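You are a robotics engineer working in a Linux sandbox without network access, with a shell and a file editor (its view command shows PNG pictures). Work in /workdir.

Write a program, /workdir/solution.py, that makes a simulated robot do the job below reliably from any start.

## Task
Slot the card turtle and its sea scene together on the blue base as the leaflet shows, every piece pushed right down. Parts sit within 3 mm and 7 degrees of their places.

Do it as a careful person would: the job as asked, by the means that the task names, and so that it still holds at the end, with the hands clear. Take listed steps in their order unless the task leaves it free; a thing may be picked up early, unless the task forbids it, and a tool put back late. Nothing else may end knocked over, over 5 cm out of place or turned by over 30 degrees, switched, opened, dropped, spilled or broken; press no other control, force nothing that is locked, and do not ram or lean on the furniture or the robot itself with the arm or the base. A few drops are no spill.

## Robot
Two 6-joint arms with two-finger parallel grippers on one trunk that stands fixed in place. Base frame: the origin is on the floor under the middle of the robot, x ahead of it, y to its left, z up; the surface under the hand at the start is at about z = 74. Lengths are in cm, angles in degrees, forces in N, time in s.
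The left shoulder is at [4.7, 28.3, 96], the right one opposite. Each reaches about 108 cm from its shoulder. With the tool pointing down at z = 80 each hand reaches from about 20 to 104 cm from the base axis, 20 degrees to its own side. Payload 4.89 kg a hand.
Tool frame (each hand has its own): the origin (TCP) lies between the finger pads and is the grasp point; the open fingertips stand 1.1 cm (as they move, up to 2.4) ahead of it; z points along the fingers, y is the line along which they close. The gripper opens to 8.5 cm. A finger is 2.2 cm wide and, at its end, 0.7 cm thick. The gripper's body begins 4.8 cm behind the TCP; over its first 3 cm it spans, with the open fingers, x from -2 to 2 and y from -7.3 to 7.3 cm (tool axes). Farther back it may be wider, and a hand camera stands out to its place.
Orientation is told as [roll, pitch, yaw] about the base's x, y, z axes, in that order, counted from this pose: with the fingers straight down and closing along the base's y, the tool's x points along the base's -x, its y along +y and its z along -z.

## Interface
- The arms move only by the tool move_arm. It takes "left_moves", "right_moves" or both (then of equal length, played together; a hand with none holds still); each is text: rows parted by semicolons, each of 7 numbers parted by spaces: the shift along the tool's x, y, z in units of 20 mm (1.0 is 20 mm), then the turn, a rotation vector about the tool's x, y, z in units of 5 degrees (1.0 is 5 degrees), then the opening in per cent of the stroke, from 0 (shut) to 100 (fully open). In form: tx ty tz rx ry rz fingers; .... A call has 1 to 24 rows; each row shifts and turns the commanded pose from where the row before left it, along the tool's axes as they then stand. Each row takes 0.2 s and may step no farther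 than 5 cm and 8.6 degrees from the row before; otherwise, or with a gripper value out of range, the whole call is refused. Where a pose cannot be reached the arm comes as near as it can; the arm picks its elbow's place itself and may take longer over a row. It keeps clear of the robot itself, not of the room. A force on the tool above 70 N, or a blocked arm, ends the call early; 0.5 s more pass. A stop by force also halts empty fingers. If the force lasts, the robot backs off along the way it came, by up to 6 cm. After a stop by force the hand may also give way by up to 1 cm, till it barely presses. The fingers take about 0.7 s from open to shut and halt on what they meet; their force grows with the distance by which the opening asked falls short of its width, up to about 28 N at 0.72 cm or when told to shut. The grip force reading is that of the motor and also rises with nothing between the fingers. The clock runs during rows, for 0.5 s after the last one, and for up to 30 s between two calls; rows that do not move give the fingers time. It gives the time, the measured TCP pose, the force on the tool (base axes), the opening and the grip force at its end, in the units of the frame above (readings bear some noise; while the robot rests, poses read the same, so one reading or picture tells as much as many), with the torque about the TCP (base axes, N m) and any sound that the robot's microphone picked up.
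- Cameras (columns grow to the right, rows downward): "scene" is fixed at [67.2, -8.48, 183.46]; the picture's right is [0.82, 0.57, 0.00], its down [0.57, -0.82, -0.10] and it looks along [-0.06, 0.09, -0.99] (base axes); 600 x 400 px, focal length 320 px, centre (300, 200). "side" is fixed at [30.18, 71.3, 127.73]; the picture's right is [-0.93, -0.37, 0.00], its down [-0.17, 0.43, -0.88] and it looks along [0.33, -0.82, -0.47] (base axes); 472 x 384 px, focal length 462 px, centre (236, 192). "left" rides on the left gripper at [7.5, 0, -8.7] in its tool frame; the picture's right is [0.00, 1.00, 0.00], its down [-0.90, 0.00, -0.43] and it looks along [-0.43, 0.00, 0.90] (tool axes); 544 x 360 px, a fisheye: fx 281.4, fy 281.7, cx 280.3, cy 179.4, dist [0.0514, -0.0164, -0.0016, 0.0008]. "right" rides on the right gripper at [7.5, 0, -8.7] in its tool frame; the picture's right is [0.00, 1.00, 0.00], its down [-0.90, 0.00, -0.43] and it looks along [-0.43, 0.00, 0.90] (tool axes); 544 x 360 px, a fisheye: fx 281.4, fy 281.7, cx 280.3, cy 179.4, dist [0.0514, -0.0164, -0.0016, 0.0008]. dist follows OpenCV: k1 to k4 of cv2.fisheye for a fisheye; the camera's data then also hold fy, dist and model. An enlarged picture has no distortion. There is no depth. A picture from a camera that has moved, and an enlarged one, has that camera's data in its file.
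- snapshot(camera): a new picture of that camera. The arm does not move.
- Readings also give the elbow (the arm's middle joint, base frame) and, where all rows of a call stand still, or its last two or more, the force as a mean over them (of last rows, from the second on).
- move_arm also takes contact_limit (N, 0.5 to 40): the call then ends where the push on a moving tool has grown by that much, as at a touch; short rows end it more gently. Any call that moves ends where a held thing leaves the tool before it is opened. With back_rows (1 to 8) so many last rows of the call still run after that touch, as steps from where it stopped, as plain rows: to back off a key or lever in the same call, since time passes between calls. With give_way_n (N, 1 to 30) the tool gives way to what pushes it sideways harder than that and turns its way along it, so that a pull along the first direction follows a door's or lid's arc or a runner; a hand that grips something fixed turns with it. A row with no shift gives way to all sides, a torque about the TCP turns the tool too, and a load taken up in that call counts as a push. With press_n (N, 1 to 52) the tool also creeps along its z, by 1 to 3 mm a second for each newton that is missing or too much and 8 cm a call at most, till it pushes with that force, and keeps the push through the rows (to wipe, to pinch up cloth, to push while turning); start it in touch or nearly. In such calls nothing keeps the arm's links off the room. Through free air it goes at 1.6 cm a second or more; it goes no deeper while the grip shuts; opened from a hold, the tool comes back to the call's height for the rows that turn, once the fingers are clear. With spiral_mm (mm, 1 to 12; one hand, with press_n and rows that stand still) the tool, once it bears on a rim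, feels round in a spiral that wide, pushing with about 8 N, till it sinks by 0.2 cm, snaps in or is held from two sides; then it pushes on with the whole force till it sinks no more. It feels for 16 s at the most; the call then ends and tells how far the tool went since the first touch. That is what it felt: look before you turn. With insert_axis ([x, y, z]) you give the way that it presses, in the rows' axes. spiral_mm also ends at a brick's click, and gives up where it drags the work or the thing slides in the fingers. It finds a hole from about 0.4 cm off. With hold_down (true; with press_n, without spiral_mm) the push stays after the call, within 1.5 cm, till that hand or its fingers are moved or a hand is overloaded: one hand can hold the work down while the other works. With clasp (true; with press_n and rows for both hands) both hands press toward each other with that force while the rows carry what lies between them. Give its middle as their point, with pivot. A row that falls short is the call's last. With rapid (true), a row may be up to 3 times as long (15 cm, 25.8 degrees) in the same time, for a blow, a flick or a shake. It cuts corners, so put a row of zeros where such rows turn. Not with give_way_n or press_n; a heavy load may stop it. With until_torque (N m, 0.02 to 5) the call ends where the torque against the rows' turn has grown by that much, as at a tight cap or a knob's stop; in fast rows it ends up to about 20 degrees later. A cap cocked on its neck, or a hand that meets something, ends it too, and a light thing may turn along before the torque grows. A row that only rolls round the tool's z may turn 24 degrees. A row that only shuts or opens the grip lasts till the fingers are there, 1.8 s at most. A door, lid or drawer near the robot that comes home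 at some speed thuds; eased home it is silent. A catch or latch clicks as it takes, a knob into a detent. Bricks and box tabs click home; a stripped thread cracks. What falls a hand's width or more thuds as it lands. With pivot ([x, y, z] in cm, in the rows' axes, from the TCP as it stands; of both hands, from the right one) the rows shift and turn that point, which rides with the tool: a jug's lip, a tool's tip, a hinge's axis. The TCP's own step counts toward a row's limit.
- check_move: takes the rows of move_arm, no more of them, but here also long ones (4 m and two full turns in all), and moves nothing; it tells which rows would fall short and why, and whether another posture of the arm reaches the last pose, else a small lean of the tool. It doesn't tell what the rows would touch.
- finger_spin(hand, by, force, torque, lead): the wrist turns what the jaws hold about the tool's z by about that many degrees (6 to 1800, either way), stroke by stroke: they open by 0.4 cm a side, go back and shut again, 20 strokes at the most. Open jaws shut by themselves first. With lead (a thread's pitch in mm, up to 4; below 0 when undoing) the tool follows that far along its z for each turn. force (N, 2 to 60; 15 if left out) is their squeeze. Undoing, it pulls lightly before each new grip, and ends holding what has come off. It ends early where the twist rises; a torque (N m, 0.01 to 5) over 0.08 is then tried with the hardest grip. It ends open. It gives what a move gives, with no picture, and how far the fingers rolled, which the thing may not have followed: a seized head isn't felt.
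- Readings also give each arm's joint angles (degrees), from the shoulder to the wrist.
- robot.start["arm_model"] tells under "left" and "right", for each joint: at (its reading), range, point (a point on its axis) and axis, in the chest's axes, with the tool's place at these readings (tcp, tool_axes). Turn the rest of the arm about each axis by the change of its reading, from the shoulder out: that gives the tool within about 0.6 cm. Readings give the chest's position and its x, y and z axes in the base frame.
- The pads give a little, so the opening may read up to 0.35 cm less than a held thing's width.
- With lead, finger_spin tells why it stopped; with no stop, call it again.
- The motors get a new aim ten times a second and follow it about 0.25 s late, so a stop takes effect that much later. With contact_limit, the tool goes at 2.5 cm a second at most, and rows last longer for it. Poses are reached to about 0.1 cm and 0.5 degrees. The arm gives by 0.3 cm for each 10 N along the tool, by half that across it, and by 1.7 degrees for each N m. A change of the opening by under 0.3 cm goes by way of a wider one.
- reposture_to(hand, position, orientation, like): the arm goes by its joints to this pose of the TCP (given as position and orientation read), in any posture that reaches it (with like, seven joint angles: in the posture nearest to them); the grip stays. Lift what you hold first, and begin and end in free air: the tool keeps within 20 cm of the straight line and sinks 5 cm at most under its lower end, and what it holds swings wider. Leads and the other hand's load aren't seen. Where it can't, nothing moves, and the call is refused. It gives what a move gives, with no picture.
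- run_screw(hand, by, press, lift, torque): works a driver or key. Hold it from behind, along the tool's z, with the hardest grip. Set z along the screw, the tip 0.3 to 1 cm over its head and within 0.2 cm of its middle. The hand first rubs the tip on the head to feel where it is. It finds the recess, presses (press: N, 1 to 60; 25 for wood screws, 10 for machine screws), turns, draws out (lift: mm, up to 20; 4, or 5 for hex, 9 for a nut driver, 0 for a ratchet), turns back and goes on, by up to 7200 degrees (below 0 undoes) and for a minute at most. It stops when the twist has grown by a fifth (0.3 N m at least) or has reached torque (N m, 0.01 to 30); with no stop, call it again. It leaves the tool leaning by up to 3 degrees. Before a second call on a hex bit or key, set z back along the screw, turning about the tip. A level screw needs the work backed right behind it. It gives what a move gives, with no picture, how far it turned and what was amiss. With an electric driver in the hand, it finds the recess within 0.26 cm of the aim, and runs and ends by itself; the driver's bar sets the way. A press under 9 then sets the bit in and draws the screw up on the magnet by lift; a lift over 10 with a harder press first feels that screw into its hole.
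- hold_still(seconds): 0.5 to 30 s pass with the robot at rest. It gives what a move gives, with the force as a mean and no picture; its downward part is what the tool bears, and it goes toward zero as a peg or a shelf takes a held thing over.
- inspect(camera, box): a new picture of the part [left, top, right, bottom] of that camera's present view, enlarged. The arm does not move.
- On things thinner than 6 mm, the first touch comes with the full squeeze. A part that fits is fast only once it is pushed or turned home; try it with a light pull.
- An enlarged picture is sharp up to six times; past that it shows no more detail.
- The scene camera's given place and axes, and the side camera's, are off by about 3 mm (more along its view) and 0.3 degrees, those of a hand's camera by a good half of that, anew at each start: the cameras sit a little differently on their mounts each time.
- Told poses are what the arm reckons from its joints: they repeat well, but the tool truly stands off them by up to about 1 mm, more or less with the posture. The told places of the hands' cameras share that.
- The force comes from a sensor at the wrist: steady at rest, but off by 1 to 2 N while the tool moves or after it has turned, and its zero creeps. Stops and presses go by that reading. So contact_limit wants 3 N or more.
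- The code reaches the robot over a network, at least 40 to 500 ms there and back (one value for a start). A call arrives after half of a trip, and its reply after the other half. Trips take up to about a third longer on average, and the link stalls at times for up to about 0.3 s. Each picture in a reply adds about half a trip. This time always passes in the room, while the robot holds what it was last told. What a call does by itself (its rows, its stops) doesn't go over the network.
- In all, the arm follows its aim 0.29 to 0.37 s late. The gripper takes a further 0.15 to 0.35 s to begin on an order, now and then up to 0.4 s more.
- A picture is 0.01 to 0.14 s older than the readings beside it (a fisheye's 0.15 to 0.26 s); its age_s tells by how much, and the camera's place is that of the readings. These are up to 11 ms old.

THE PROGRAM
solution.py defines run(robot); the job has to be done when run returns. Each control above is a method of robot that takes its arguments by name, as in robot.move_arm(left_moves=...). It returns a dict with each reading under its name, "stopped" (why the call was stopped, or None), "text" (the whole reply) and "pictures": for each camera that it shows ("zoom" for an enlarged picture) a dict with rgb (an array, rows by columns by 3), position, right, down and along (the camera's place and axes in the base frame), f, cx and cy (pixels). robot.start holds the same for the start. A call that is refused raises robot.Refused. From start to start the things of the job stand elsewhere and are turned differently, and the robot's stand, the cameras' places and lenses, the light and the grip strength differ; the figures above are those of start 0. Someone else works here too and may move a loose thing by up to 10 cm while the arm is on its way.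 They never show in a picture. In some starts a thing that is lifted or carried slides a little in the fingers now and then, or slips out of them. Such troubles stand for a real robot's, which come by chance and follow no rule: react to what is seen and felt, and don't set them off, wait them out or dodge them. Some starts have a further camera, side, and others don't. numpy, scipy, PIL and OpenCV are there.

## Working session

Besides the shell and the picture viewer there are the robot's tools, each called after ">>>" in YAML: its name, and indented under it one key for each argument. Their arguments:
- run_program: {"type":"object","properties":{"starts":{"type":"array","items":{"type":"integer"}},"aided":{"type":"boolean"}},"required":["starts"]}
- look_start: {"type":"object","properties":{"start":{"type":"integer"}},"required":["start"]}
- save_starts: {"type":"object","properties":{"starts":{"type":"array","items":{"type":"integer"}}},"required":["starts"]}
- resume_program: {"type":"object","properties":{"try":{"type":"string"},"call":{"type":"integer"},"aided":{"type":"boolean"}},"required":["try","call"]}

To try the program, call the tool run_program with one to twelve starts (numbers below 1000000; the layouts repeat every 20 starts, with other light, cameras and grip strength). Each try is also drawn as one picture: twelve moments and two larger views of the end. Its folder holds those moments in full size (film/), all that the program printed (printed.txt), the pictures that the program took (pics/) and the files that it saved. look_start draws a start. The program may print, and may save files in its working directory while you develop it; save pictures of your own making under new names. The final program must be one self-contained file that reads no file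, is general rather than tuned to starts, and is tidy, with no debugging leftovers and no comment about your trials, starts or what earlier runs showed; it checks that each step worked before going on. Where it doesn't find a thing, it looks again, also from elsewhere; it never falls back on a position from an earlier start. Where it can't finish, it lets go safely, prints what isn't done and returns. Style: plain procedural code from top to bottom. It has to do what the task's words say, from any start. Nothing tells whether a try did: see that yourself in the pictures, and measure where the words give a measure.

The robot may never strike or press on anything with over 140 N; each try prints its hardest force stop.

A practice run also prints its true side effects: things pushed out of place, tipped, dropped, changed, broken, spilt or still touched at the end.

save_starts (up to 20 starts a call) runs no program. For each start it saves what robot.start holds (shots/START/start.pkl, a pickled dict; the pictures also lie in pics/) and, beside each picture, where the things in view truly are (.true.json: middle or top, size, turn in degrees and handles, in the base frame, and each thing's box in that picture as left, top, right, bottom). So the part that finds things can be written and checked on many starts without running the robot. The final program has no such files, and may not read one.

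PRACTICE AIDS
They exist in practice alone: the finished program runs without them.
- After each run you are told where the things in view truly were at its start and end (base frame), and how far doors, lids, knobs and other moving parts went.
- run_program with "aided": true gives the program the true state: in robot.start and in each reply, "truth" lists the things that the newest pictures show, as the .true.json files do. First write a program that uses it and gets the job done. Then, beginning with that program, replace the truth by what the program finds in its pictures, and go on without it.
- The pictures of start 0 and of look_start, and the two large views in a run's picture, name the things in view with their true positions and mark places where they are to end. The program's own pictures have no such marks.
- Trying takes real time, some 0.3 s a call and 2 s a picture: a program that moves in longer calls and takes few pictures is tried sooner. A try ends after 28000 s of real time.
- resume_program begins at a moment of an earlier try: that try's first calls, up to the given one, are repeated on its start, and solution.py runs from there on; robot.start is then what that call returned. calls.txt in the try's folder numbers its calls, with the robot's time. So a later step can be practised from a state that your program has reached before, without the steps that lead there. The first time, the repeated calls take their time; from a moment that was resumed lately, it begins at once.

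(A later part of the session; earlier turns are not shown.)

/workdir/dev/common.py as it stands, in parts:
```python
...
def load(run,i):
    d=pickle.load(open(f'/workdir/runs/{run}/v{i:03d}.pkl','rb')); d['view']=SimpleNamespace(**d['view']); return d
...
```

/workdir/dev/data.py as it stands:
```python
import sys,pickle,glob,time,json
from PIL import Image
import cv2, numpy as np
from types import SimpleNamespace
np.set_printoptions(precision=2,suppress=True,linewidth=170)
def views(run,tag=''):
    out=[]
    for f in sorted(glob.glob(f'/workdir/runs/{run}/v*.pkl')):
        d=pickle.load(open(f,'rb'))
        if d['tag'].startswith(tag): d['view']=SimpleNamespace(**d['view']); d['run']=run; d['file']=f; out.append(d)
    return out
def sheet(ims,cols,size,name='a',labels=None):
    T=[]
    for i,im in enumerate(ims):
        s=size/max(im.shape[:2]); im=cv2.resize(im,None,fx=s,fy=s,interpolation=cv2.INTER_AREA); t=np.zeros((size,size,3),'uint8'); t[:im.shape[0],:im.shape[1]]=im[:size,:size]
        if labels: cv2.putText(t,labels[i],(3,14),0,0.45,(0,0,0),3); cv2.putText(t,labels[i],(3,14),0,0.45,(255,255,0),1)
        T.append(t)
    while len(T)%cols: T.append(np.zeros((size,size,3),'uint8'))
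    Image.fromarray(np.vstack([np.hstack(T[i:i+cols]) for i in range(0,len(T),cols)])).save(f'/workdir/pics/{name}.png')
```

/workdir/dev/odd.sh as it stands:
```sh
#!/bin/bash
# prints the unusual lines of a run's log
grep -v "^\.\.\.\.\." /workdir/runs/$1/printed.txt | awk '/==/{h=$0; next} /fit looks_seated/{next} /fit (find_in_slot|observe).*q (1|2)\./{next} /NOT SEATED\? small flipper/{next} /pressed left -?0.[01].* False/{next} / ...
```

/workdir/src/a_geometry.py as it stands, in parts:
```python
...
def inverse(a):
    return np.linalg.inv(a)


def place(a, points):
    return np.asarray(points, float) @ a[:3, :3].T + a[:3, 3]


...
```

```bash
cd /workdir; dev/odd.sh 024_start28 170 | sed -n '4,12p'; cat > dev/t_shift.py <<'EOF'
exec(open('/workdir/dev/common.py').read())
import os
for run_ in sys.argv[1:]:
    first={}; last=None
    for i in range(400):
        if not os.path.exists(f'/workdir/runs/{run_}/v{i:03d}.pkl'): break
        d=load(run_,i); offs=[]
        for t in d['truth'] or []:
            c=np.array(t['centre']); b=place(inverse(d['state']['base']['right']),c)
            if abs(b[0])>18 and t['tilt']==0:
                key=(t['name'] if 'name' in t else t['what'],round(b[0]/3),round(b[1]/5.8))
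                first.setdefault(key,c); offs.append(c-first[key])
        if len(offs)>1:
            m=np.median(offs,0).round(2)
            if last is None or np.abs(m-last).max()>0.06: print(run_,i,d['state']['reading']['t'],d['tag'],m,len(offs)); last=m
EOF
python dev/t_shift.py 016_start28 024_start28 016_start20 016_start23 019_start21 2>&1 | tail -40
```

```text
 852 plan None
 852 push_free
 852 push [16.67, -8.04, 2.49]), array([23.27, -8.04, 2.49]), array([28.72, -8.79, 0.15]), array([-0., 0., 1.]))
 866 drv [16.62 -8.09 3.08] [0.3, 0.0, 0.3] 0.0 
 868 drv [16.62 -8.08 2.42] [-0.4, -0.1, 0.3] 0.0 stopped in row 9 (right hand): the force on the to
 869 drv [16.62 -8.08 2.42] [-0.4, 0.0, 0.1] 0.0 
 873 drv [20.24 -8.06 2.46] [0.4, 0.4, 0.0] 0.0 stopped in row 14 (right hand): the force on the t
 875 drv [20.27 -8.13 10.45] [0.4, 0.5, -0.3] 0.0 
 893 search [28.72 -8.79 1. ] v9 q 0.99 s 0.83 mid [25.42 -8.9 0.03] u[ 1. -0.05 0. ] n[0 0 -1.] [[25.29, -8.93, 0.17]), 90)]
016_start28 0 7.3 calibrate [0. 0. 0.] 16
016_start28 25 196.1 build insert observe [-0.1  0.   0. ] 13
016_start28 31 272.1 build insert observe [0. 0. 0.] 11
016_start28 62 652.4 build hunt search_around [-0.1  0.   0. ] 6
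024_start28 0 813.6 build hunt search_around [0. 0. 0.] 6
016_start20 0 9.3 calibrate [0. 0. 0.] 16
016_start20 140 1582.6 build insert observe [0.1 0.  0. ] 9
016_start20 144 1640.5 build insert observe [0. 0. 0.] 8
016_start20 212 2389.0 build insert observe [0.1 0.  0. ] 7
016_start20 218 2470.8 build insert observe [0. 0. 0.] 5
016_start20 225 2562.1 build insert observe [0.  0.1 0. ] 3
016_start23 0 7.3 calibrate [0. 0. 0.] 16
019_start21 0 778.1 build hunt search_around [0. 0. 0.] 9
```

```bash
cd /workdir && ls && cat dev/build.sh && wc -l src/* && dev/build.sh dev 0 && python -c "import ast;ast.parse(open('solution.py').read());print('ok')" && wc -l solution.py
```

```text
dev
pics
runs
shots
solution.py
src
src_bak_014
start0
#!/bin/bash
# usage: build.sh final | build.sh dev 'DROP expr' VERBOSE SEED
cd /workdir; cat src/*.py > solution.py
if [ "$1" = dev ]; then cat dev/log.py >> solution.py; echo "DROP = lambda p: ${2:-0}; VERBOSE = ${3:-0}; SEED = ${4:-0}" >> solution.py; fi
python -c "import ast;ast.parse(open('/workdir/solution.py').read())" && python -m pyflakes solution.py 2>/dev/null | head
   74 src/a_geometry.py
  189 src/b_kit.py
  141 src/c_robot.py
  107 src/d_base.py
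  206 src/e_vision.py
  108 src/f_clear.py
  174 src/g_grips.py
  186 src/h_look.py
  260 src/i_handle.py
  133 src/j_run.py
 1578 total
ok
1666 solution.py
```

```bash
cd /workdir && cat src/a_geometry* src/b_kit* src/c_robot* src/d_base*
```

```text
"""Builds the card turtle and its sea scene on the blue base.

Poses are 4 x 4 matrices. Unless said otherwise they are in the frame of the blue base: the origin
is the middle of its top, x runs from the turtle's head to its tail, y from the front edge to the
back and z up. Lengths are in cm, angles in degrees.
"""
from functools import cache
from itertools import permutations, product
from types import SimpleNamespace

import cv2
import numpy as np
from scipy import ndimage
from scipy.optimize import least_squares
from scipy.spatial import cKDTree
from scipy.spatial.transform import Rotation

HANDS = ("left", "right")
SIDE = {"left": -1, "right": 1}
OTHER = {"left": "right", "right": "left"}
STROKE = 8.5
SHUT, AJAR, READY, TAKING = 0.0, 1.0, 1.7, 2.2  # openings of the fingers


class Trouble(Exception):
    """A step did not go as it should."""


# ---------------------------------------------------------------- geometry

def pose(position=(0, 0, 0), axes=np.eye(3)):
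    result = np.eye(4)
    result[:3, :3], result[:3, 3] = axes, position
    return result


def shift(x, y, z):
    return pose((x, y, z))


def turn(axis, angle):
    return pose(axes=Rotation.from_euler(axis, angle, degrees=True).as_matrix())


def nudge(six):
    """The pose for a shift and a rotation vector, given as six numbers."""
    return pose(six[:3], Rotation.from_rotvec(six[3:], degrees=True).as_matrix())


def difference(a, b):
    """The six numbers that nudge pose a, along its own axes, to pose b."""
    step = inverse(a) @ b
    return np.r_[step[:3, 3], Rotation.from_matrix(step[:3, :3]).as_rotvec(degrees=True)]


def inverse(a):
    return np.linalg.inv(a)


def place(a, points):
    return np.asarray(points, float) @ a[:3, :3].T + a[:3, 3]


def pointing_down(yaw, lean=0):
    """Tool axes with the fingers down and the camera in front, then leant back and turned."""
    return turn("z", yaw - 90) @ turn("y", lean) @ turn("x", 180)


def plane_grid(xs, ys):
    return np.stack([*np.meshgrid(xs, ys), np.zeros((len(ys), len(xs)))], -1)


def box_around(low, high):
    return np.array([(x, y, z) for x in (low[0], high[0]) for y in (low[1], high[1]) for z in (low[2], high[2])])


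# ---------------------------------------------------------------- the kit
# A piece has its own frame: x along the card, y up from the line on which it stands, z out of its face.

WORK_HEIGHT = 76.0  # first guess of the base's top above the floor
BASE_SIZE = (27.0, 22.5)
TABLE, TABLE_EDGE = -2.3, -19.9  # the table's top in z, and its front edge in y
# What stands on the table, from low to high: the ranges of |x| and of |y| that it covers, and its top.
TRAY = [
    (0, 41.5, 0, 14.9, -1.5),  # the board under everything
    (9.5, 14.8, 7.4, 12.5, -0.3),  # the stops at the base's corners
    (0, 13.6, 0, 11.35, 0),  # the base
    (17.2, 40.8, 0, 13.45, 0),  # the racks
]
CARD = 0.3
TAB_DEPTH = 0.95
GROOVE_DEPTH = 1.0  # the arches have no tabs and stand in grooves of the racks
SLOT_CHAMFER = 0.13
UPRIGHT = turn("x", 90)
CELL = 0.04  # grid on which the shapes are drawn
CORNER = np.array([-10.0, -3.0])

# The leaflet's steps in their order; in each the pieces and their places on the base.
STEPS = [
    [("short rib", 0, 3), ("long rib", 0, 0), ("short rib", 0, -3)],
    [("large arch", 0, 0), ("medium arch", -2.7, 0), ("medium arch", 2.7, 0), ("small arch", -5.4, 0), ("small arch", 5.4, 0)],
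    [("head", -10.1, 0), ("tail", 9.6, 0)],
    [("large flipper", -4.6, 7.3), ("small flipper", 5, 7.3), ("large flipper", -4.6, -7.3), ("small flipper", 5, -7.3)],
    [("sign", 0, 10.1), ("seaweed", -10.8, 10.1), ("seaweed", 10.8, 10.1)],
    [("coral", 0.4, -10.1), ("starfish", -10.8, -10.1), ("fish", 10.6, -10.1)],
]
LEAFLET = [entry for step in STEPS for entry in step]

# The dark line printed just inside each figure's edge; of a symmetric figure, its right half.
FIGURES = {
    "head": [
        1.53, .11, 1.25, 1.96, .71, 3.64, 1.15, 4.43, 1.15, 4.82, 1, 5.2, .42, 5.71, -.14, 5.92, -.93, 5.96,
        -1.41, 5.87, -1.79, 5.71, -2.23, 5.38, -2.47, 5.01, -2.55, 4.66, -2.48, 4.26, -2.04, 3.7, -1.21, 3.26,
        -.65, 1.63, -.47, .57, -.58, .42, -1.31, .36, -1.33, .11],
    "tail": [1.04, .11, 1.04, .49, 1.41, 2.76, .25, 2, -1.16, 1.59, -1.17, .11],
    "large flipper": [
        1.41, .12, 1.45, .32, 1.39, .58, 1.48, 1.35, 1.64, 2.07, 1.91, 2.43, 2.68, 3.04, 2.75, 3.18, 1.96, 3.31,
        1.06, 3.3, -.08, 3.19, -1.07, 2.92, -1.69, 2.57, -2.05, 2.26, -2.35, 1.88, -2.51, 1.39, -2.43, .73,
        -2.21, .36, -1.84, .11],
    "small flipper": [
        1.03, .13, 1.16, 1.13, 1.74, 2.08, 1.72, 2.18, 1.42, 2.39, .93, 2.5, .08, 2.43, -.58, 2.19, -1.08, 1.8,
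        -1.47, 1.2, -1.49, .75, -1.33, .31, -1.09, .11],
    "fish": [
        .52, 1.01, .57, 1.29, .67, 1.42, 1.19, 1.55, 1.81, 1.92, 2.01, 2.2, 2.07, 2.51, 1.91, 2.92, 1.44, 3.29,
        .72, 3.51, .08, 3.51, -.67, 3.27, -.99, 3.05, -1.3, 2.71, -1.5, 2.76, -2.14, 3.14, -2.16, 1.84,
        -2.06, 1.82, -1.45, 2.22, -1.27, 2.23, -.59, 1.6, -.54, 1.02],
    "starfish": [1.21, .11, 1.33, .26, 1.08, 1.53, 2.02, 2.39, 2.04, 2.52, 1.88, 2.63, .68, 2.75, .12, 3.94, 0, 3.99],
    "coral": [
        1.14, .12, 1.14, .37, .89, .47, .79, .71, .89, .87, 1.34, 1.18, 1.64, 1.67, 1.89, 2.71, 1.8, 2.97,
        1.55, 3.06, 1.34, 2.94, 1.06, 1.87, .94, 1.66, .68, 1.46, .5, 1.52, .4, 1.68, .4, 3.59, .34, 3.78,
        .21, 3.89, 0, 3.97],
    "seaweed": [
        1.15, .12, 1.15, .36, .99, .54, .99, .73, 1.28, 1.14, 1.55, 2.19, 2.23, 3.31, 2.28, 3.73, 2.17, 4.59,
        2.08, 4.56, 1.09, 2.29, .86, 2.22, .63, 2.5, .57, 2.65, .61, 3.01, 1.02, 3.6, .65, 4.37, .69, 4.67,
        1.05, 5.19, 1.02, 5.35, .66, 5.85, .62, 6.24, .92, 6.83, .55, 7.41, .45, 7.73, .62, 8.31, .6, 8.51,
        .18, 9.26, 0, 9.4],
    "sign": [
        1.36, .12, 1.36, .44, .98, .46, .78, .66, .78, 7.36, .94, 7.52, 4.4, 7.52, 4.68, 7.58, 4.9, 7.73,
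        5.04, 7.96, 5.08, 8.22, 5.08, 10.38, 5.04, 10.64, 4.9, 10.87, 4.68, 11.02, 4.4, 11.08, 0, 11.08],
}

# The shell's pieces are slices of one dome: half width, half depth, the slice's offset, and its slits.
RIB_SLITS, ARCH_SLITS = (-5.4, -2.7, 0, 2.7, 5.4), (-3, 0, 3)
SLICES = {
    "long rib": (7.8, 5.8, 0, RIB_SLITS), "short rib": (7.8, 5.8, 3, RIB_SLITS),
    "large arch": (5.8, 7.8, 0, ARCH_SLITS), "medium arch": (5.8, 7.8, 2.7, ARCH_SLITS),
    "small arch": (5.8, 7.8, 5.4, ARCH_SLITS),
}

# Each kind's colour and the width of its tab.
PIECES = {
    "long rib": ("teal", 4.4), "short rib": ("green", 3.6),
    "large arch": ("yellow", 0), "medium arch": ("orange", 0), "small arch": ("brown", 0),
    "head": ("lime", 2.2), "tail": ("lime", 1.6), "large flipper": ("lime", 2.4), "small flipper": ("lime", 1.6),
    "sign": ("white", 2.2), "seaweed": ("teal", 1.8),
    "starfish": ("red", 1.8), "coral": ("pink", 1.8), "fish": ("purple", 1.8),
}
SLOTS = [(x, y, PIECES[name][1] + 0.06) for name, x, y in LEAFLET if PIECES[name][1]]


def ground(points, inset=0.0):
    """The height of the tray or the table under the points; the inset draws the edges of its steps back."""
    x, y = np.abs(points[..., 0]), np.abs(points[..., 1])
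    height = np.full(x.shape, TABLE, np.float32)
    for x_from, x_to, y_from, y_to, top in TRAY:
        height[(x >= x_from + inset * (x_from > 0)) & (x < x_to - inset) & (y >= y_from) & (y < y_to - inset)] = top
    return height


def draw(mask, points, value=1, margin=0):
    corners = [np.int32(np.round((np.asarray(points) - CORNER) / CELL * 16))]
    cv2.fillPoly(mask, corners, value, shift=4)
    if margin:
        cv2.polylines(mask, corners, True, value, round(2 * margin / CELL) - 1, shift=4)


def rectangle(left, right, bottom, top):
    return [(left, bottom), (right, bottom), (right, top), (left, top)]


def draw_slice(mask, name):
    """Draws a piece of the shell, and returns the hexagons printed on it."""
    width, depth, offset, slits = SLICES[name]
    scale = np.sqrt(1 - (offset / depth) ** 2)
    angles = np.linspace(0, np.pi, 60)
    dome = np.c_[width * scale * np.cos(angles), 1.8 + 5 * scale * np.sin(angles)]
    draw(mask, [(width * scale, 0), *dome, (-width * scale, 0)])
    for x in slits:
        half = np.interp(x, *dome[::-1].T) / 2
        draw(mask, rectangle(x - 0.17, x + 0.17, *((half, 8) if "rib" in name else (-1, half))), 0)
    borders = np.array([-width * scale, *slits, width * scale])
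    hexagon = 0.8 * np.array([(np.sin(a), np.cos(a)) for a in np.radians(np.arange(0, 361, 60))])
    columns = [(a + b) / 2 for a, b in zip(borders, borders[1:]) if b - a > 2]
    return [hexagon + (x, y) for x in columns for y in (1.3, 3.2, 5.1) if y + 0.8 < np.interp(x, *dome[::-1].T)]


def draw_figure(mask, name):
    """Draws one of the figures, and returns the line printed on it."""
    line = np.reshape(FIGURES[name], (-1, 2))
    if line[-1, 0] == 0:
        line = np.r_[line, line[-2::-1] * (-1, 1)]
    draw(mask, line, margin=0.12)
    return [line if name == "fish" else np.r_[line, line[:1]]]


def along_line(line, spacing):
    length = np.r_[0, np.cumsum(np.linalg.norm(np.diff(line, axis=0), axis=1))]
    marks = np.arange(spacing / 2, length[-1], spacing)
    return np.c_[np.interp(marks, length, line[:, 0]), np.interp(marks, length, line[:, 1]), 0 * marks]


def signed_distance(mask):
    """For each cell, how far it is outside the drawn shape."""
    return np.float32(ndimage.distance_transform_edt(mask == 0) - ndimage.distance_transform_edt(mask)) * CELL


def contour(mask):
    found = max(cv2.findContours(np.uint8(mask), cv2.RETR_EXTERNAL, cv2.CHAIN_APPROX_NONE)[0], key=len)
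    corners = cv2.approxPolyDP(found, 1.0, True)[:, 0] * CELL + CORNER
    return np.pad(np.r_[corners, corners[:1]], ((0, 0), (0, 1)))


def dots(mask, spacing):
    """Evenly spread points of a drawn shape."""
    cells = np.int32(plane_grid(*(np.arange(0, size - 1, spacing / CELL) for size in mask.shape[::-1])).reshape(-1, 3))
    return cells[mask[cells[:, 1], cells[:, 0]] > 0] * CELL + (*CORNER, 0)


def sign_paints():
    """The sign is as white as the table, so it is known by its red writing and its wood-coloured post."""
    words = [plane_grid(np.linspace(-half, half, 15), (y - 0.12, y + 0.12)).reshape(-1, 3) for half, y in ((1.5, 8.55), (1, 10))]
    around = along_line(np.array([(-2.2, 7.7), (2.2, 7.7), (2.2, 9), (1.5, 11), (-1.5, 11), (-2.2, 9), (-2.2, 7.7)]), 0.35)
    post, margins = (plane_grid(xs, np.arange(1, 7.1, 0.4)).reshape(-1, 3) for xs in ((-0.45, 0, 0.45), (-0.84, 0.84)))
    return [SimpleNamespace(colours=("red", "pink"), inside=np.concatenate(words), ring=around, gaps=0.7),
            SimpleNamespace(colours=("wood", "tan", "brown", "orange"), inside=post, ring=margins, gaps=0)]


def make_kind(name):
    """The shape of one kind of piece, and the points by which it is recognised."""
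    colour, tab = PIECES[name]
    painted = np.zeros((425, 501), np.uint8)
    lines = draw_slice(painted, name) if name in SLICES else draw_figure(painted, name)
    mask = painted.copy()
    if name == "fish":
        draw(mask, rectangle(-1.28, 1.28, 0, 0.55))
        draw(mask, rectangle(-0.64, 0.64, 0, 1))
    if tab:
        draw(mask, rectangle(-tab / 2, tab / 2, -TAB_DEPTH, 0))
    for hexagon in lines if name in SLICES else []:
        draw(painted, hexagon, 0)
    if tab and name != "fish":
        draw(painted, rectangle(-tab / 2, tab / 2, -TAB_DEPTH, 0.3))
    distance, core, outline = signed_distance(mask), signed_distance(painted) < -0.15, contour(mask)
    paint = SimpleNamespace(colours=(colour,), inside=dots(core, CELL * np.sqrt(core.sum() / 110)),
                            ring=along_line(contour(distance < 0.3), 0.35), gaps=0)
    return SimpleNamespace(
        name=name, tab=tab, colour=colour, paints=sign_paints() if name == "sign" else [paint],
        lines=np.concatenate([along_line(line, 0.27 if name in SLICES else 0.15) for line in lines]),
        outline=outline, area=dots(mask, 0.2), cloud=np.r_[along_line(outline, 0.3), dots(distance < -0.4, 0.8)],
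        middle=(outline.min(0) + outline.max(0)) / 2, symmetric=name in SLICES or FIGURES[name][-2] == 0)


KINDS = {name: make_kind(name) for name in PIECES}


# ---------------------------------------------------------------- moving the arms

ELBOW_ROOM = 56.0  # how far a joint may stand out to either side of the base; beyond that is the wall
NEAREST = 27.0  # how near a hand may come to the robot's own trunk


def told_pose(reading, hand):
    """The measured tool pose in the robot's frame."""
    axes = Rotation.from_euler("xyz", reading[hand + "_orientation"], degrees=True).as_matrix()
    return pose(reading[hand + "_position"], axes @ np.diag([-1.0, 1.0, -1.0]))


def tool(job, hand):
    return inverse(job.base[hand]) @ told_pose(job.reading, hand)


def aim(job, hand):
    """The pose that the arm was last told to take."""
    return inverse(job.base[hand]) @ job.aim[hand]


def measure_arm(start, hand):
    model = start["arm_model"][hand]
    root, _, _, elbow, wrist, bend, roll = np.array(model["point"])
    across = np.array(model["axis"][1])
    links = [np.linalg.norm(np.cross(link, across)) for link in (elbow - root, wrist - elbow)]
    centre = bend + np.array(model["axis"][5]) * ((roll - bend) @ model["axis"][5])
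    return SimpleNamespace(root=root + start["chest position"], length=sum(links), offset=abs((roll - root) @ across),
                           wrist=np.linalg.norm(centre - bend), hand=np.linalg.norm(model["tcp"] - centre))


def posture(job, hand, goal):
    """For a tool pose: the arm's reach to spare, the sine of the wrist's bend, its roll, and how far the arm stands out."""
    arm, goal = job.arm[hand], job.base[hand] @ goal
    centre = place(goal, (0, 0, -arm.hand)) - arm.root
    bearing = np.arctan2(centre[1], centre[0]) - SIDE[hand] * np.arcsin(min(1, arm.offset / np.hypot(*centre[:2])))
    across = np.array([-np.sin(bearing), np.cos(bearing), 0])
    axis = np.cross(goal[:3, 2], across)
    bend = np.linalg.norm(axis)
    forearm_end = centre - arm.wrist * axis / bend
    forearm_end -= across * (forearm_end @ across)
    joints = place(inverse(job.base[hand]), arm.root + np.array([centre, forearm_end]))
    return SimpleNamespace(spare=arm.length - np.linalg.norm(forearm_end), bend=bend, out=np.abs(joints[:, 0]).max(),
                           roll=np.degrees(np.arctan2(axis @ goal[:3, 1], -axis @ goal[:3, 0])))


def in_reach(job, hand, *goals):
    postures = (posture(job, hand, goal) for goal in goals)
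    return all((job.base[hand] @ goal)[0, 3] > NEAREST for goal in goals) and all(
        0.3 < arm.spare < 65 and arm.bend > 0.4 and abs(arm.roll) < 165 and arm.out < ELBOW_ROOM for arm in postures)


def sweep(job, hand, start, end, step):
    """Evenly spaced poses after the start up to the end, turning the way that the wrist can roll."""
    twist = posture(job, hand, end).roll - posture(job, hand, start).roll
    swing = difference(start, end @ turn("z", -twist))
    angle = np.linalg.norm(swing[3:] + (0, 0, twist)) + 0.1 * abs(twist)
    count = int(max(1, np.ceil(np.linalg.norm(swing[:3]) / step), np.ceil(angle / 8)))
    return [start @ nudge(swing * i / count) @ turn("z", twist * i / count) for i in range(1, count + 1)]


def drive(job, hand, goals, opening=None, step=4.5, rest=0, **options):
    """Moves one hand through the goals, and returns why it stopped early, if it did."""
    if opening is not None:
        job.opening[hand] = min(opening, STROKE)
    path = [aim(job, hand)]
    for goal in goals:
        path += sweep(job, hand, path[-1], goal, step)
    path += path[-1:] * rest
    steps = [difference(a, b) / [2, 2, 2, 5, 5, 5] for a, b in zip(path, path[1:])]
    rows = [" ".join("%.4f" % value for value in (*row, 100 * job.opening[hand] / STROKE)) for row in steps]
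    for first in range(0, len(rows), 24):
        job.reading = job.robot.move_arm(**{hand + "_moves": ";".join(rows[first:first + 24])}, **options)
        if job.reading["stopped"]:
            break
    # Rows are relative, so keep the reckoned aim tied to the readings without copying their play.
    error = difference(path[-1], tool(job, hand))
    plain = not job.reading["stopped"] and "press_n" not in options and np.linalg.norm(error[:3]) < 0.2
    job.aim[hand] = job.base[hand] @ path[-1] @ nudge(error * (0.3 if plain else 1.0))
    return job.reading["stopped"]


def move(job, hand, *goals, **options):
    """A move through free air."""
    stopped = drive(job, hand, goals, **options)
    if stopped:
        raise Trouble("the %s hand %s" % (hand, stopped))
    if goals and np.linalg.norm(goals[-1][:3, 3] - tool(job, hand)[:3, 3]) > 1.5:
        raise Trouble("the %s hand did not get there" % hand)


# ---------------------------------------------------------------- cameras

def camera_pose(picture):
    axes = Rotation.from_matrix(np.column_stack([picture["right"], picture["down"], picture["along"]]))
    return pose(picture["position"], axes.as_matrix())


def project(view, points):
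    """Pixel places of points; the middle of the top left pixel is (0, 0)."""
    lens, points = view.lens, np.asarray(points)
    to_camera = inverse(view.pose).astype(np.result_type(points, np.float32))
    x, y, z = np.moveaxis(points @ to_camera[:3, :3].T + to_camera[:3, 3], -1, 0)
    scale = 1 / np.maximum(z, 1e-3)
    if lens.get("model") == "fisheye":
        radius = np.hypot(x, y) + 1e-9
        angle = np.arctan2(radius, z)
        scale = angle * np.polyval([*lens["dist"][::-1], 1], angle ** 2) / radius
    return np.stack([lens["cx"] + lens["f"] * x * scale, lens["cy"] + lens.get("fy", lens["f"]) * y * scale], -1) - 0.5


def sample(image, pixels, outside=0):
    """The image's values at the given pixel places, which may have any shape."""
    flat = np.asarray(pixels, np.float32).reshape(-1, 2)
    padded = np.pad(flat, ((0, -len(flat) % 1024), (0, 0))).reshape(-1, 1024, 2)
    values = cv2.remap(image, padded, None, cv2.INTER_LINEAR, borderValue=(outside,) * 4)
    return values.reshape(-1, *image.shape[2:])[:len(flat)].reshape(*np.shape(pixels)[:-1], *image.shape[2:])


def viewpoint(job, hand, target, distance, yaw, lean, above=10):
    """The tool pose that shows the target at that distance, so many degrees above the picture's middle."""
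    axes = pointing_down(yaw, lean)
    spot = place(job.mount[hand] @ turn("x", above), (0, 0, distance))
    return shift(*(np.asarray(target) - place(axes, spot))) @ axes


def photograph(job, hand, points):
    """An enlarged picture of the points from where the hand is."""
    lens = job.robot.start["pictures"][hand]
    size = np.array(lens["rgb"].shape[1::-1])
    pixels = project(SimpleNamespace(pose=tool(job, hand) @ job.mount[hand], lens=lens), points)
    low, high = pixels.min(0), pixels.max(0)
    half = np.clip((high - low).max() / 2, 45, size.min() / 2)
    middle = np.clip((low + high) / 2, half, size - half)
    box = [int(value) for value in (*(middle - half), *(middle + half))]
    picture = job.robot.inspect(camera=hand, box=box)["pictures"]["zoom"]
    told = camera_pose(picture)
    return SimpleNamespace(rgb=picture["rgb"], lens=picture, told=told,
                           pose=inverse(job.base[hand]) @ told @ job.mount_error[hand])


# ---------------------------------------------------------------- finding the base

# Views as distance, yaw towards the hand's own side, lean, and angle above the middle of the picture.
CALIBRATION_VIEWS = [
    (34, 0, -10, 10), (34, 90, -10, 10), (36, 60, 20, 10), (34, 0, 20, 10), (34, -70, -10, 10), (36, 35, 15, -12),
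    (38, 30, 0, 10), (32, -30, 0, 10), (30, 120, 0, 10),
]


def blue_board(rgb):
    """Labels the blue regions of a picture, with their holes filled."""
    hue, saturation, value = np.moveaxis(cv2.cvtColor(cv2.GaussianBlur(rgb, (0, 0), 1), cv2.COLOR_RGB2HSV), -1, 0)
    blue = (hue > 88) & (hue < 118) & (saturation > 55) & (value > 45)
    return ndimage.label(ndimage.binary_fill_holes(blue))


def base_in(picture):
    """The rough pose of the blue base in the robot's frame, if the picture shows all of it."""
    xs, ys = np.arange(20, 120, 0.2), np.arange(-70, 70, 0.2)
    view = SimpleNamespace(pose=camera_pose(picture), lens=picture)
    labels, count = blue_board(sample(picture["rgb"], project(view, plane_grid(xs, ys) + (0, 0, WORK_HEIGHT))))
    for label in range(1, count + 1):
        rows, columns = np.nonzero(labels == label)
        centre, size, angle = cv2.minAreaRect(np.float32(np.c_[xs[columns], ys[rows]]))
        if size[0] < size[1]:
            size, angle = size[::-1], angle + 90
        if np.allclose(size, BASE_SIZE, rtol=0.15) and len(rows) * 0.2 ** 2 > 0.85 * size[0] * size[1]:
            return shift(*centre, WORK_HEIGHT) @ turn("z", angle % 180 - 180)
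    return None


def find_base(job):
    """Clears the view and finds the base, from above or else with the hands' cameras."""
    for hand in HANDS:
        move(job, hand, shift(38 * SIDE[hand], 38, 106) @ pointing_down(0), opening=SHUT)
    found = base_in(job.robot.snapshot(camera="scene")["pictures"]["scene"])
    for hand, ahead in [(hand, ahead) for ahead in (45, 65) for hand in HANDS]:
        if found is None:
            rest = aim(job, hand)
            move(job, hand, shift(8 * SIDE[hand], ahead, 116) @ pointing_down(0))
            found = base_in(job.robot.snapshot(camera=hand)["pictures"][hand])
            move(job, hand, rest)
    if found is None:
        raise Trouble("the blue base is not to be seen")
    job.base = dict.fromkeys(HANDS, found)


def slots_in(view):
    """Pairs each slot of the base that the view shows with its pixel place."""
    xs, ys = np.arange(-16, 16, 0.05), np.arange(-14, 14, 0.05)
    grid = plane_grid(xs, ys) - (0, 0, SLOT_CHAMFER)
    flat = sample(view.rgb, project(view, grid))
    labels, count = blue_board(flat)
    if not count:
        return []
    board = labels == 1 + np.argmax(np.bincount(labels.ravel())[1:])
    blue = np.ascontiguousarray(flat[..., 2])
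    shade = blue / np.maximum(cv2.medianBlur(blue, 41), 1.0)
    labels, count = ndimage.label((shade < 0.6) & board)
    pairs = []
    for label in range(1, count + 1):
        weights = np.clip((0.75 - shade) / 0.3, 0, 1) * ndimage.binary_dilation(labels == label, iterations=2)
        middle = np.tensordot(weights, grid, 2) / weights.sum()
        length = np.sqrt(12 * (weights * (grid[..., 0] - middle[0]) ** 2).sum() / weights.sum())
        x, y, slot_length = min(SLOTS, key=lambda slot: np.hypot(*(middle[:2] - slot[:2])))
        if np.hypot(middle[0] - x, middle[1] - y) < 1.4 and abs(length - slot_length) < 0.4:
            pairs.append(((x, y, -SLOT_CHAMFER), project(view, middle)))
    return pairs


def adjust(job, hand, sightings):
    """Fits the camera's place on the hand and the base's pose to the slots seen so far."""
    start = job.base[hand]

    def misses(values):
        base, mount, play = start @ nudge(values[:6]), nudge(values[6:12]), values[12:].reshape(-1, 6)
        result = []
        for (view, pairs), loose in zip(sightings, play):
            moved = SimpleNamespace(pose=inverse(base) @ view.told @ mount @ nudge(loose), lens=view.lens)
            result.append((project(moved, [pair[0] for pair in pairs]) - [pair[1] for pair in pairs]).ravel() / 0.3)
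        tilt = np.degrees(base[:2, 2]) / 0.04
        return np.concatenate([*result, tilt, values[6:12] / np.repeat([0.12, 0.2], 3), play.ravel() / 0.04])

    fit = least_squares(misses, np.zeros(12 + 6 * len(sightings)), loss="soft_l1")
    job.base[hand], job.mount_error[hand] = start @ nudge(fit.x[:6]), nudge(fit.x[6:12])
    return np.median(np.abs(fit.fun))


def calibrate(job, hand):
    """Learns where this arm finds the base, how its camera sits and how it renders colours, from the empty base."""
    sightings, miss = [], np.inf
    for distance, yaw, lean, above in CALIBRATION_VIEWS:
        goal = viewpoint(job, hand, (0, 0, 0), distance, SIDE[hand] * yaw, lean, above)
        if len(sightings) == 6 or not in_reach(job, hand, goal):
            continue
        move(job, hand, goal, opening=STROKE, rest=2)
        view = photograph(job, hand, box_around((-13, -11.5, 0), (13, 11.5, 0)))
        pairs = slots_in(view)
        if len(pairs) >= 9:
            sightings.append((view, pairs))
            miss = adjust(job, hand, sightings)
    if len(sightings) < 3 or miss > 2.5:
        raise Trouble("the %s hand's camera cannot make out the slots of the base" % hand)
    board = plane_grid(range(-10, 11), range(-9, 10)).reshape(-1, 3)
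    job.balance[hand] = BASE_BLUE / np.median(np.concatenate([sample(view.rgb, project(view, board)) for view, _ in sightings]), 0)
```

>>> run_program:
  starts: [26,29,30,31,32,33,34,35,36,37,38,39]

```text
start 26: the program ran to its end; ended at 969 s after 512 calls; force stops 0; side effects: none; picture: runs/025_start26/film.png
truly, at the start (base frame, cm): long shell rib middle [65.6, 29.9, 79.2], turned -90.0 degrees; short shell rib middle [54.0, 29.7, 78.9], turned -90.0 degrees; short shell rib middle [54.0, -35.7, 78.9], turned -90.0 degrees; large shell arch middle [59.8, 29.7, 78.7], turned -90.0 degrees; medium shell arch middle [48.2, 30.3, 78.5], turned -90.0 degrees; medium shell arch middle [48.2, -35.3, 78.5], turned -90.0 degrees; small shell arch middle [42.4, 29.3, 78.0], turned -90.0 degrees; small shell arch middle [42.4, -34.9, 78.0], turned -90.0 degrees; turtle head middle [59.8, 18.7, 78.9], turned -90.0 degrees; turtle tail middle [42.4, -26.3, 77.4], turned -90.0 degrees; large flipper middle [48.2, 19.0, 77.6], turned -90.0 degrees; large flipper middle [59.8, -28.5, 77.6], turned -90.0 degrees; small flipper middle [42.4, 20.3, 77.2], turned -90.0 degrees; small flipper middle [48.2, -25.0, 77.2], turned -90.0 degrees; seaweed frond middle [65.6, 16.7, 80.7], turned -90.0 degrees; seaweed frond middle [65.6, -25.3, 80.7], turned -90.0 degrees
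truly, at the end (base frame, cm): long shell rib middle [54.0, -3.0, 79.2], turned -91.0 degrees; short shell rib middle [51.0, -3.0, 78.9], turned -91.0 degrees; short shell rib middle [57.0, -3.0, 78.9], turned -91.0 degrees; large shell arch middle [54.0, -2.9, 79.7], turned 0.0 degrees; medium shell arch middle [54.0, -0.2, 79.5], turned -180.0 degrees; medium shell arch middle [54.0, -5.6, 79.5], turned -180.0 degrees; small shell arch middle [54.1, 2.5, 79.0], turned 0.0 degrees; small shell arch middle [53.9, -8.4, 79.0], turned 0.0 degrees; turtle head middle [54.0, 7.7, 78.9], turned -90.0 degrees; turtle tail middle [54.0, -12.6, 77.4], turned -90.0 degrees; large flipper middle [46.7, 1.5, 77.6], turned -90.0 degrees; large flipper middle [61.3, 1.5, 77.6], turned -90.0 degrees; small flipper middle [46.7, -8.0, 77.2], turned -89.0 degrees; small flipper middle [61.3, -8.1, 77.2], turned -90.0 degrees; seaweed frond middle [64.1, 7.9, 80.7], turned -90.0 degrees; seaweed frond middle [64.1, -13.7, 80.7], turned -90.0 degrees
 1219
 635   fit looks_seated small flipper [-0.02  0.07  0.    0.05  0.   -0.14] q 0.00 s 0.00 v55
 635   NOT SEATED? small flipper
 644 == large flipper [-4.6 -7.3] v57 real 1302
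 680 == small flipper [ 5.  -7.3] v60 real 1368
 719 == sign [ 0.  10.1] v63 real 1434
 754 == seaweed [-10.8  10.1] v66 real 1492
 786 == seaweed [10.8 10.1] v69 real 1551
 819 == coral [  0.4 -10.1] v72 real 1609
 858 == starfish [-10.8 -10.1] v75 real 1691
 892 == fish [ 10.6 -10.1] v78 real 1751
 939   fit looks_seated large flipper [-0.05 -0.15  0.   -3.55  0.   -0.78] q 1.63 s 0.61 v82
 952   fit looks_seated tail [-0.01 -0.05  0.   -5.19  0.   -2.12] q 1.47 s 0.73 v84
 952   NOT SEATED? tail
 952   fit looks_seated small flipper [-0.02 -0.15  0.   -4.34  0.   -1.55] q 1.67 s 0.59 v84
 952   fit looks_seated coral [-0.02 -0.17  0.   -3.88  0.    0.11] q 1.35 s 0.41 v84
 952   fit looks_seated fish [-0.04 -0.07  0.   -2.58  0.   -0.64] q 1.58 s 0.53 v84
All pieces are in place.
real 1859.9863073825836
............................................................................................................................................................................................................................................................................................................................................................................................................................................................................................................................................................................................................................................................................................................................................................................................................................................................................................................................................................................................................................................................................................................................................................................................................................................................................................................................................................................................................................................................................................................................................................

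start 29: the program ran to its end; ended at 1024 s after 506 calls; force stops 0; side effects: none; picture: runs/025_start29/film.png
truly, at the start (base frame, cm): long shell rib middle [70.6, 39.9, 79.2], turned -90.0 degrees; short shell rib middle [59.0, 39.7, 78.9], turned -90.0 degrees; short shell rib middle [59.0, -25.7, 78.9], turned -90.0 degrees; large shell arch middle [64.8, 39.7, 78.7], turned -90.0 degrees; medium shell arch middle [53.2, 40.3, 78.5], turned -90.0 degrees; medium shell arch middle [53.2, -25.3, 78.5], turned -90.0 degrees; small shell arch middle [47.4, 39.3, 78.0], turned -90.0 degrees; small shell arch middle [47.4, -24.9, 78.0], turned -90.0 degrees; turtle head middle [64.8, 28.7, 78.9], turned -90.0 degrees; turtle tail middle [47.4, -16.3, 77.4], turned -90.0 degrees; large flipper middle [53.2, 29.0, 77.6], turned -90.0 degrees; large flipper middle [64.8, -18.5, 77.6], turned -90.0 degrees; small flipper middle [47.4, 30.3, 77.2], turned -90.0 degrees; small flipper middle [53.2, -15.0, 77.2], turned -90.0 degrees; seaweed frond middle [70.6, 26.7, 80.7], turned -90.0 degrees; seaweed frond middle [70.6, -15.3, 80.7], turned -90.0 degrees
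truly, at the end (base frame, cm): long shell rib middle [59.0, 7.0, 79.2], turned -91.0 degrees; short shell rib middle [62.0, 7.0, 78.9], turned -91.0 degrees; short shell rib middle [56.0, 7.0, 78.9], turned -91.0 degrees; large shell arch middle [58.9, 7.0, 79.7], turned 0.0 degrees; medium shell arch middle [59.0, 9.7, 79.5], turned -180.0 degrees; medium shell arch middle [58.9, 4.3, 79.5], turned 180.0 degrees; small shell arch middle [59.0, 12.4, 79.0], turned 0.0 degrees; small shell arch middle [58.9, 1.6, 79.0], turned 0.0 degrees; turtle head middle [59.0, 17.7, 78.9], turned -90.0 degrees; turtle tail middle [59.0, -2.7, 77.4], turned -90.0 degrees; large flipper middle [51.7, 11.5, 77.6], turned -90.0 degrees; large flipper middle [66.2, 11.4, 77.6], turned -90.0 degrees; small flipper middle [51.6, 1.9, 77.2], turned -90.0 degrees; small flipper middle [66.3, 1.9, 77.2], turned -89.0 degrees; seaweed frond middle [69.1, 17.8, 80.7], turned -90.0 degrees; seaweed frond middle [69.1, -3.8, 80.7], turned -90.0 degrees
0 == large flipper [-4.6  7.3] v48 real 1209
 620 == small flipper [5.  7.3] v51 real 1284
 663   fit looks_seated small flipper [ 0.05  0.21  0.   -0.05  0.    0.27] q 0.02 s 0.00 v53
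 663   NOT SEATED? small flipper
 673 == large flipper [-4.6 -7.3] v55 real 1374
 709 == small flipper [ 5.  -7.3] v58 real 1436
 750 == sign [ 0.  10.1] v61 real 1505
 790 == seaweed [-10.8  10.1] v64 real 1575
 824 == seaweed [10.8 10.1] v67 real 1630
 860 == coral [  0.4 -10.1] v70 real 1706
 903 == starfish [-10.8 -10.1] v73 real 1790
 940 == fish [ 10.6 -10.1] v76 real 1858
1005   fit looks_seated tail [-0.04 -0.13  0.   -6.85  0.   -1.6 ] q 1.68 s 0.86 v82
1005   NOT SEATED? tail
1005   fit looks_seated small flipper [ 0.01 -0.07  0.   -3.95  0.   -1.31] q 1.66 s 0.74 v82
1005   fit looks_seated small flipper [-0.06 -0.16  0.   -3.15  0.   -1.3 ] q 1.79 s 0.62 v82
1005   fit looks_seated coral [-0.07 -0.17  0.   -2.78  0.    0.02] q 1.30 s 0.38 v82
All pieces are in place.
real 1981.5370225906372
............................................................................................................................................................................................................................................................................................................................................................................................................................................................................................................................................................................................................................................................................................................................................................................................................................................................................................................................................................................................................................................................................................................................................................................................................................................................................................................................................................................................................................................................................................................................................................

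start 30: the program ran to its end; ended at 1108 s after 543 calls; force stops 0; side effects: none; picture: runs/025_start30/film.png
truly, at the start (base frame, cm): long shell rib middle [85.6, 34.9, 79.2], turned -90.0 degrees; short shell rib middle [74.0, 34.7, 78.9], turned -90.0 degrees; short shell rib middle [74.0, -30.7, 78.9], turned -90.0 degrees; large shell arch middle [79.8, 34.7, 78.7], turned -90.0 degrees; medium shell arch middle [68.2, 35.3, 78.5], turned -90.0 degrees; medium shell arch middle [68.2, -30.3, 78.5], turned -90.0 degrees; small shell arch middle [62.4, 34.3, 78.0], turned -90.0 degrees; small shell arch middle [62.4, -29.9, 78.0], turned -90.0 degrees; turtle head middle [79.8, 23.7, 78.9], turned -90.0 degrees; turtle tail middle [62.4, -21.3, 77.4], turned -90.0 degrees; large flipper middle [68.2, 24.0, 77.6], turned -90.0 degrees; large flipper middle [79.8, -23.5, 77.6], turned -90.0 degrees; small flipper middle [62.4, 25.3, 77.2], turned -90.0 degrees; small flipper middle [68.2, -20.0, 77.2], turned -90.0 degrees; seaweed frond middle [85.6, 21.7, 80.7], turned -90.0 degrees; seaweed frond middle [85.6, -20.3, 80.7], turned -90.0 degrees
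truly, at the end (base frame, cm): long shell rib middle [73.9, 2.0, 79.2], turned -91.0 degrees; short shell rib middle [76.9, 2.0, 78.9], turned -91.0 degrees; short shell rib middle [70.9, 2.0, 78.9], turned -91.0 degrees; large shell arch middle [73.9, 2.0, 79.7], turned 0.0 degrees; medium shell arch middle [74.0, 4.7, 79.5], turned 0.0 degrees; medium shell arch middle [73.9, -0.7, 79.5], turned 0.0 degrees; small shell arch middle [74.0, 7.5, 79.0], turned -180.0 degrees; small shell arch middle [73.8, -3.3, 79.0], turned 0.0 degrees; turtle head middle [74.0, 12.7, 78.9], turned -90.0 degrees; turtle tail middle [73.9, -7.7, 77.4], turned -90.0 degrees; large flipper middle [66.6, 6.5, 77.6], turned -90.0 degrees; large flipper middle [81.3, 6.5, 77.6], turned -90.0 degrees; small flipper middle [66.7, -3.0, 77.2], turned -90.0 degrees; small flipper middle [81.2, -3.1, 77.2], turned -90.0 degrees; seaweed frond middle [84.1, 12.8, 80.7], turned -90.0 degrees; seaweed frond middle [84.0, -8.7, 80.7], turned -90.0 degrees
pen 2.0
 681   took [ 0.09 -0.01 -0.01  0.07  0.09 -0.09] 0.26 [0.3, -0.4, -0.4]
 704 == small flipper [5.  7.3] v58 real 1390
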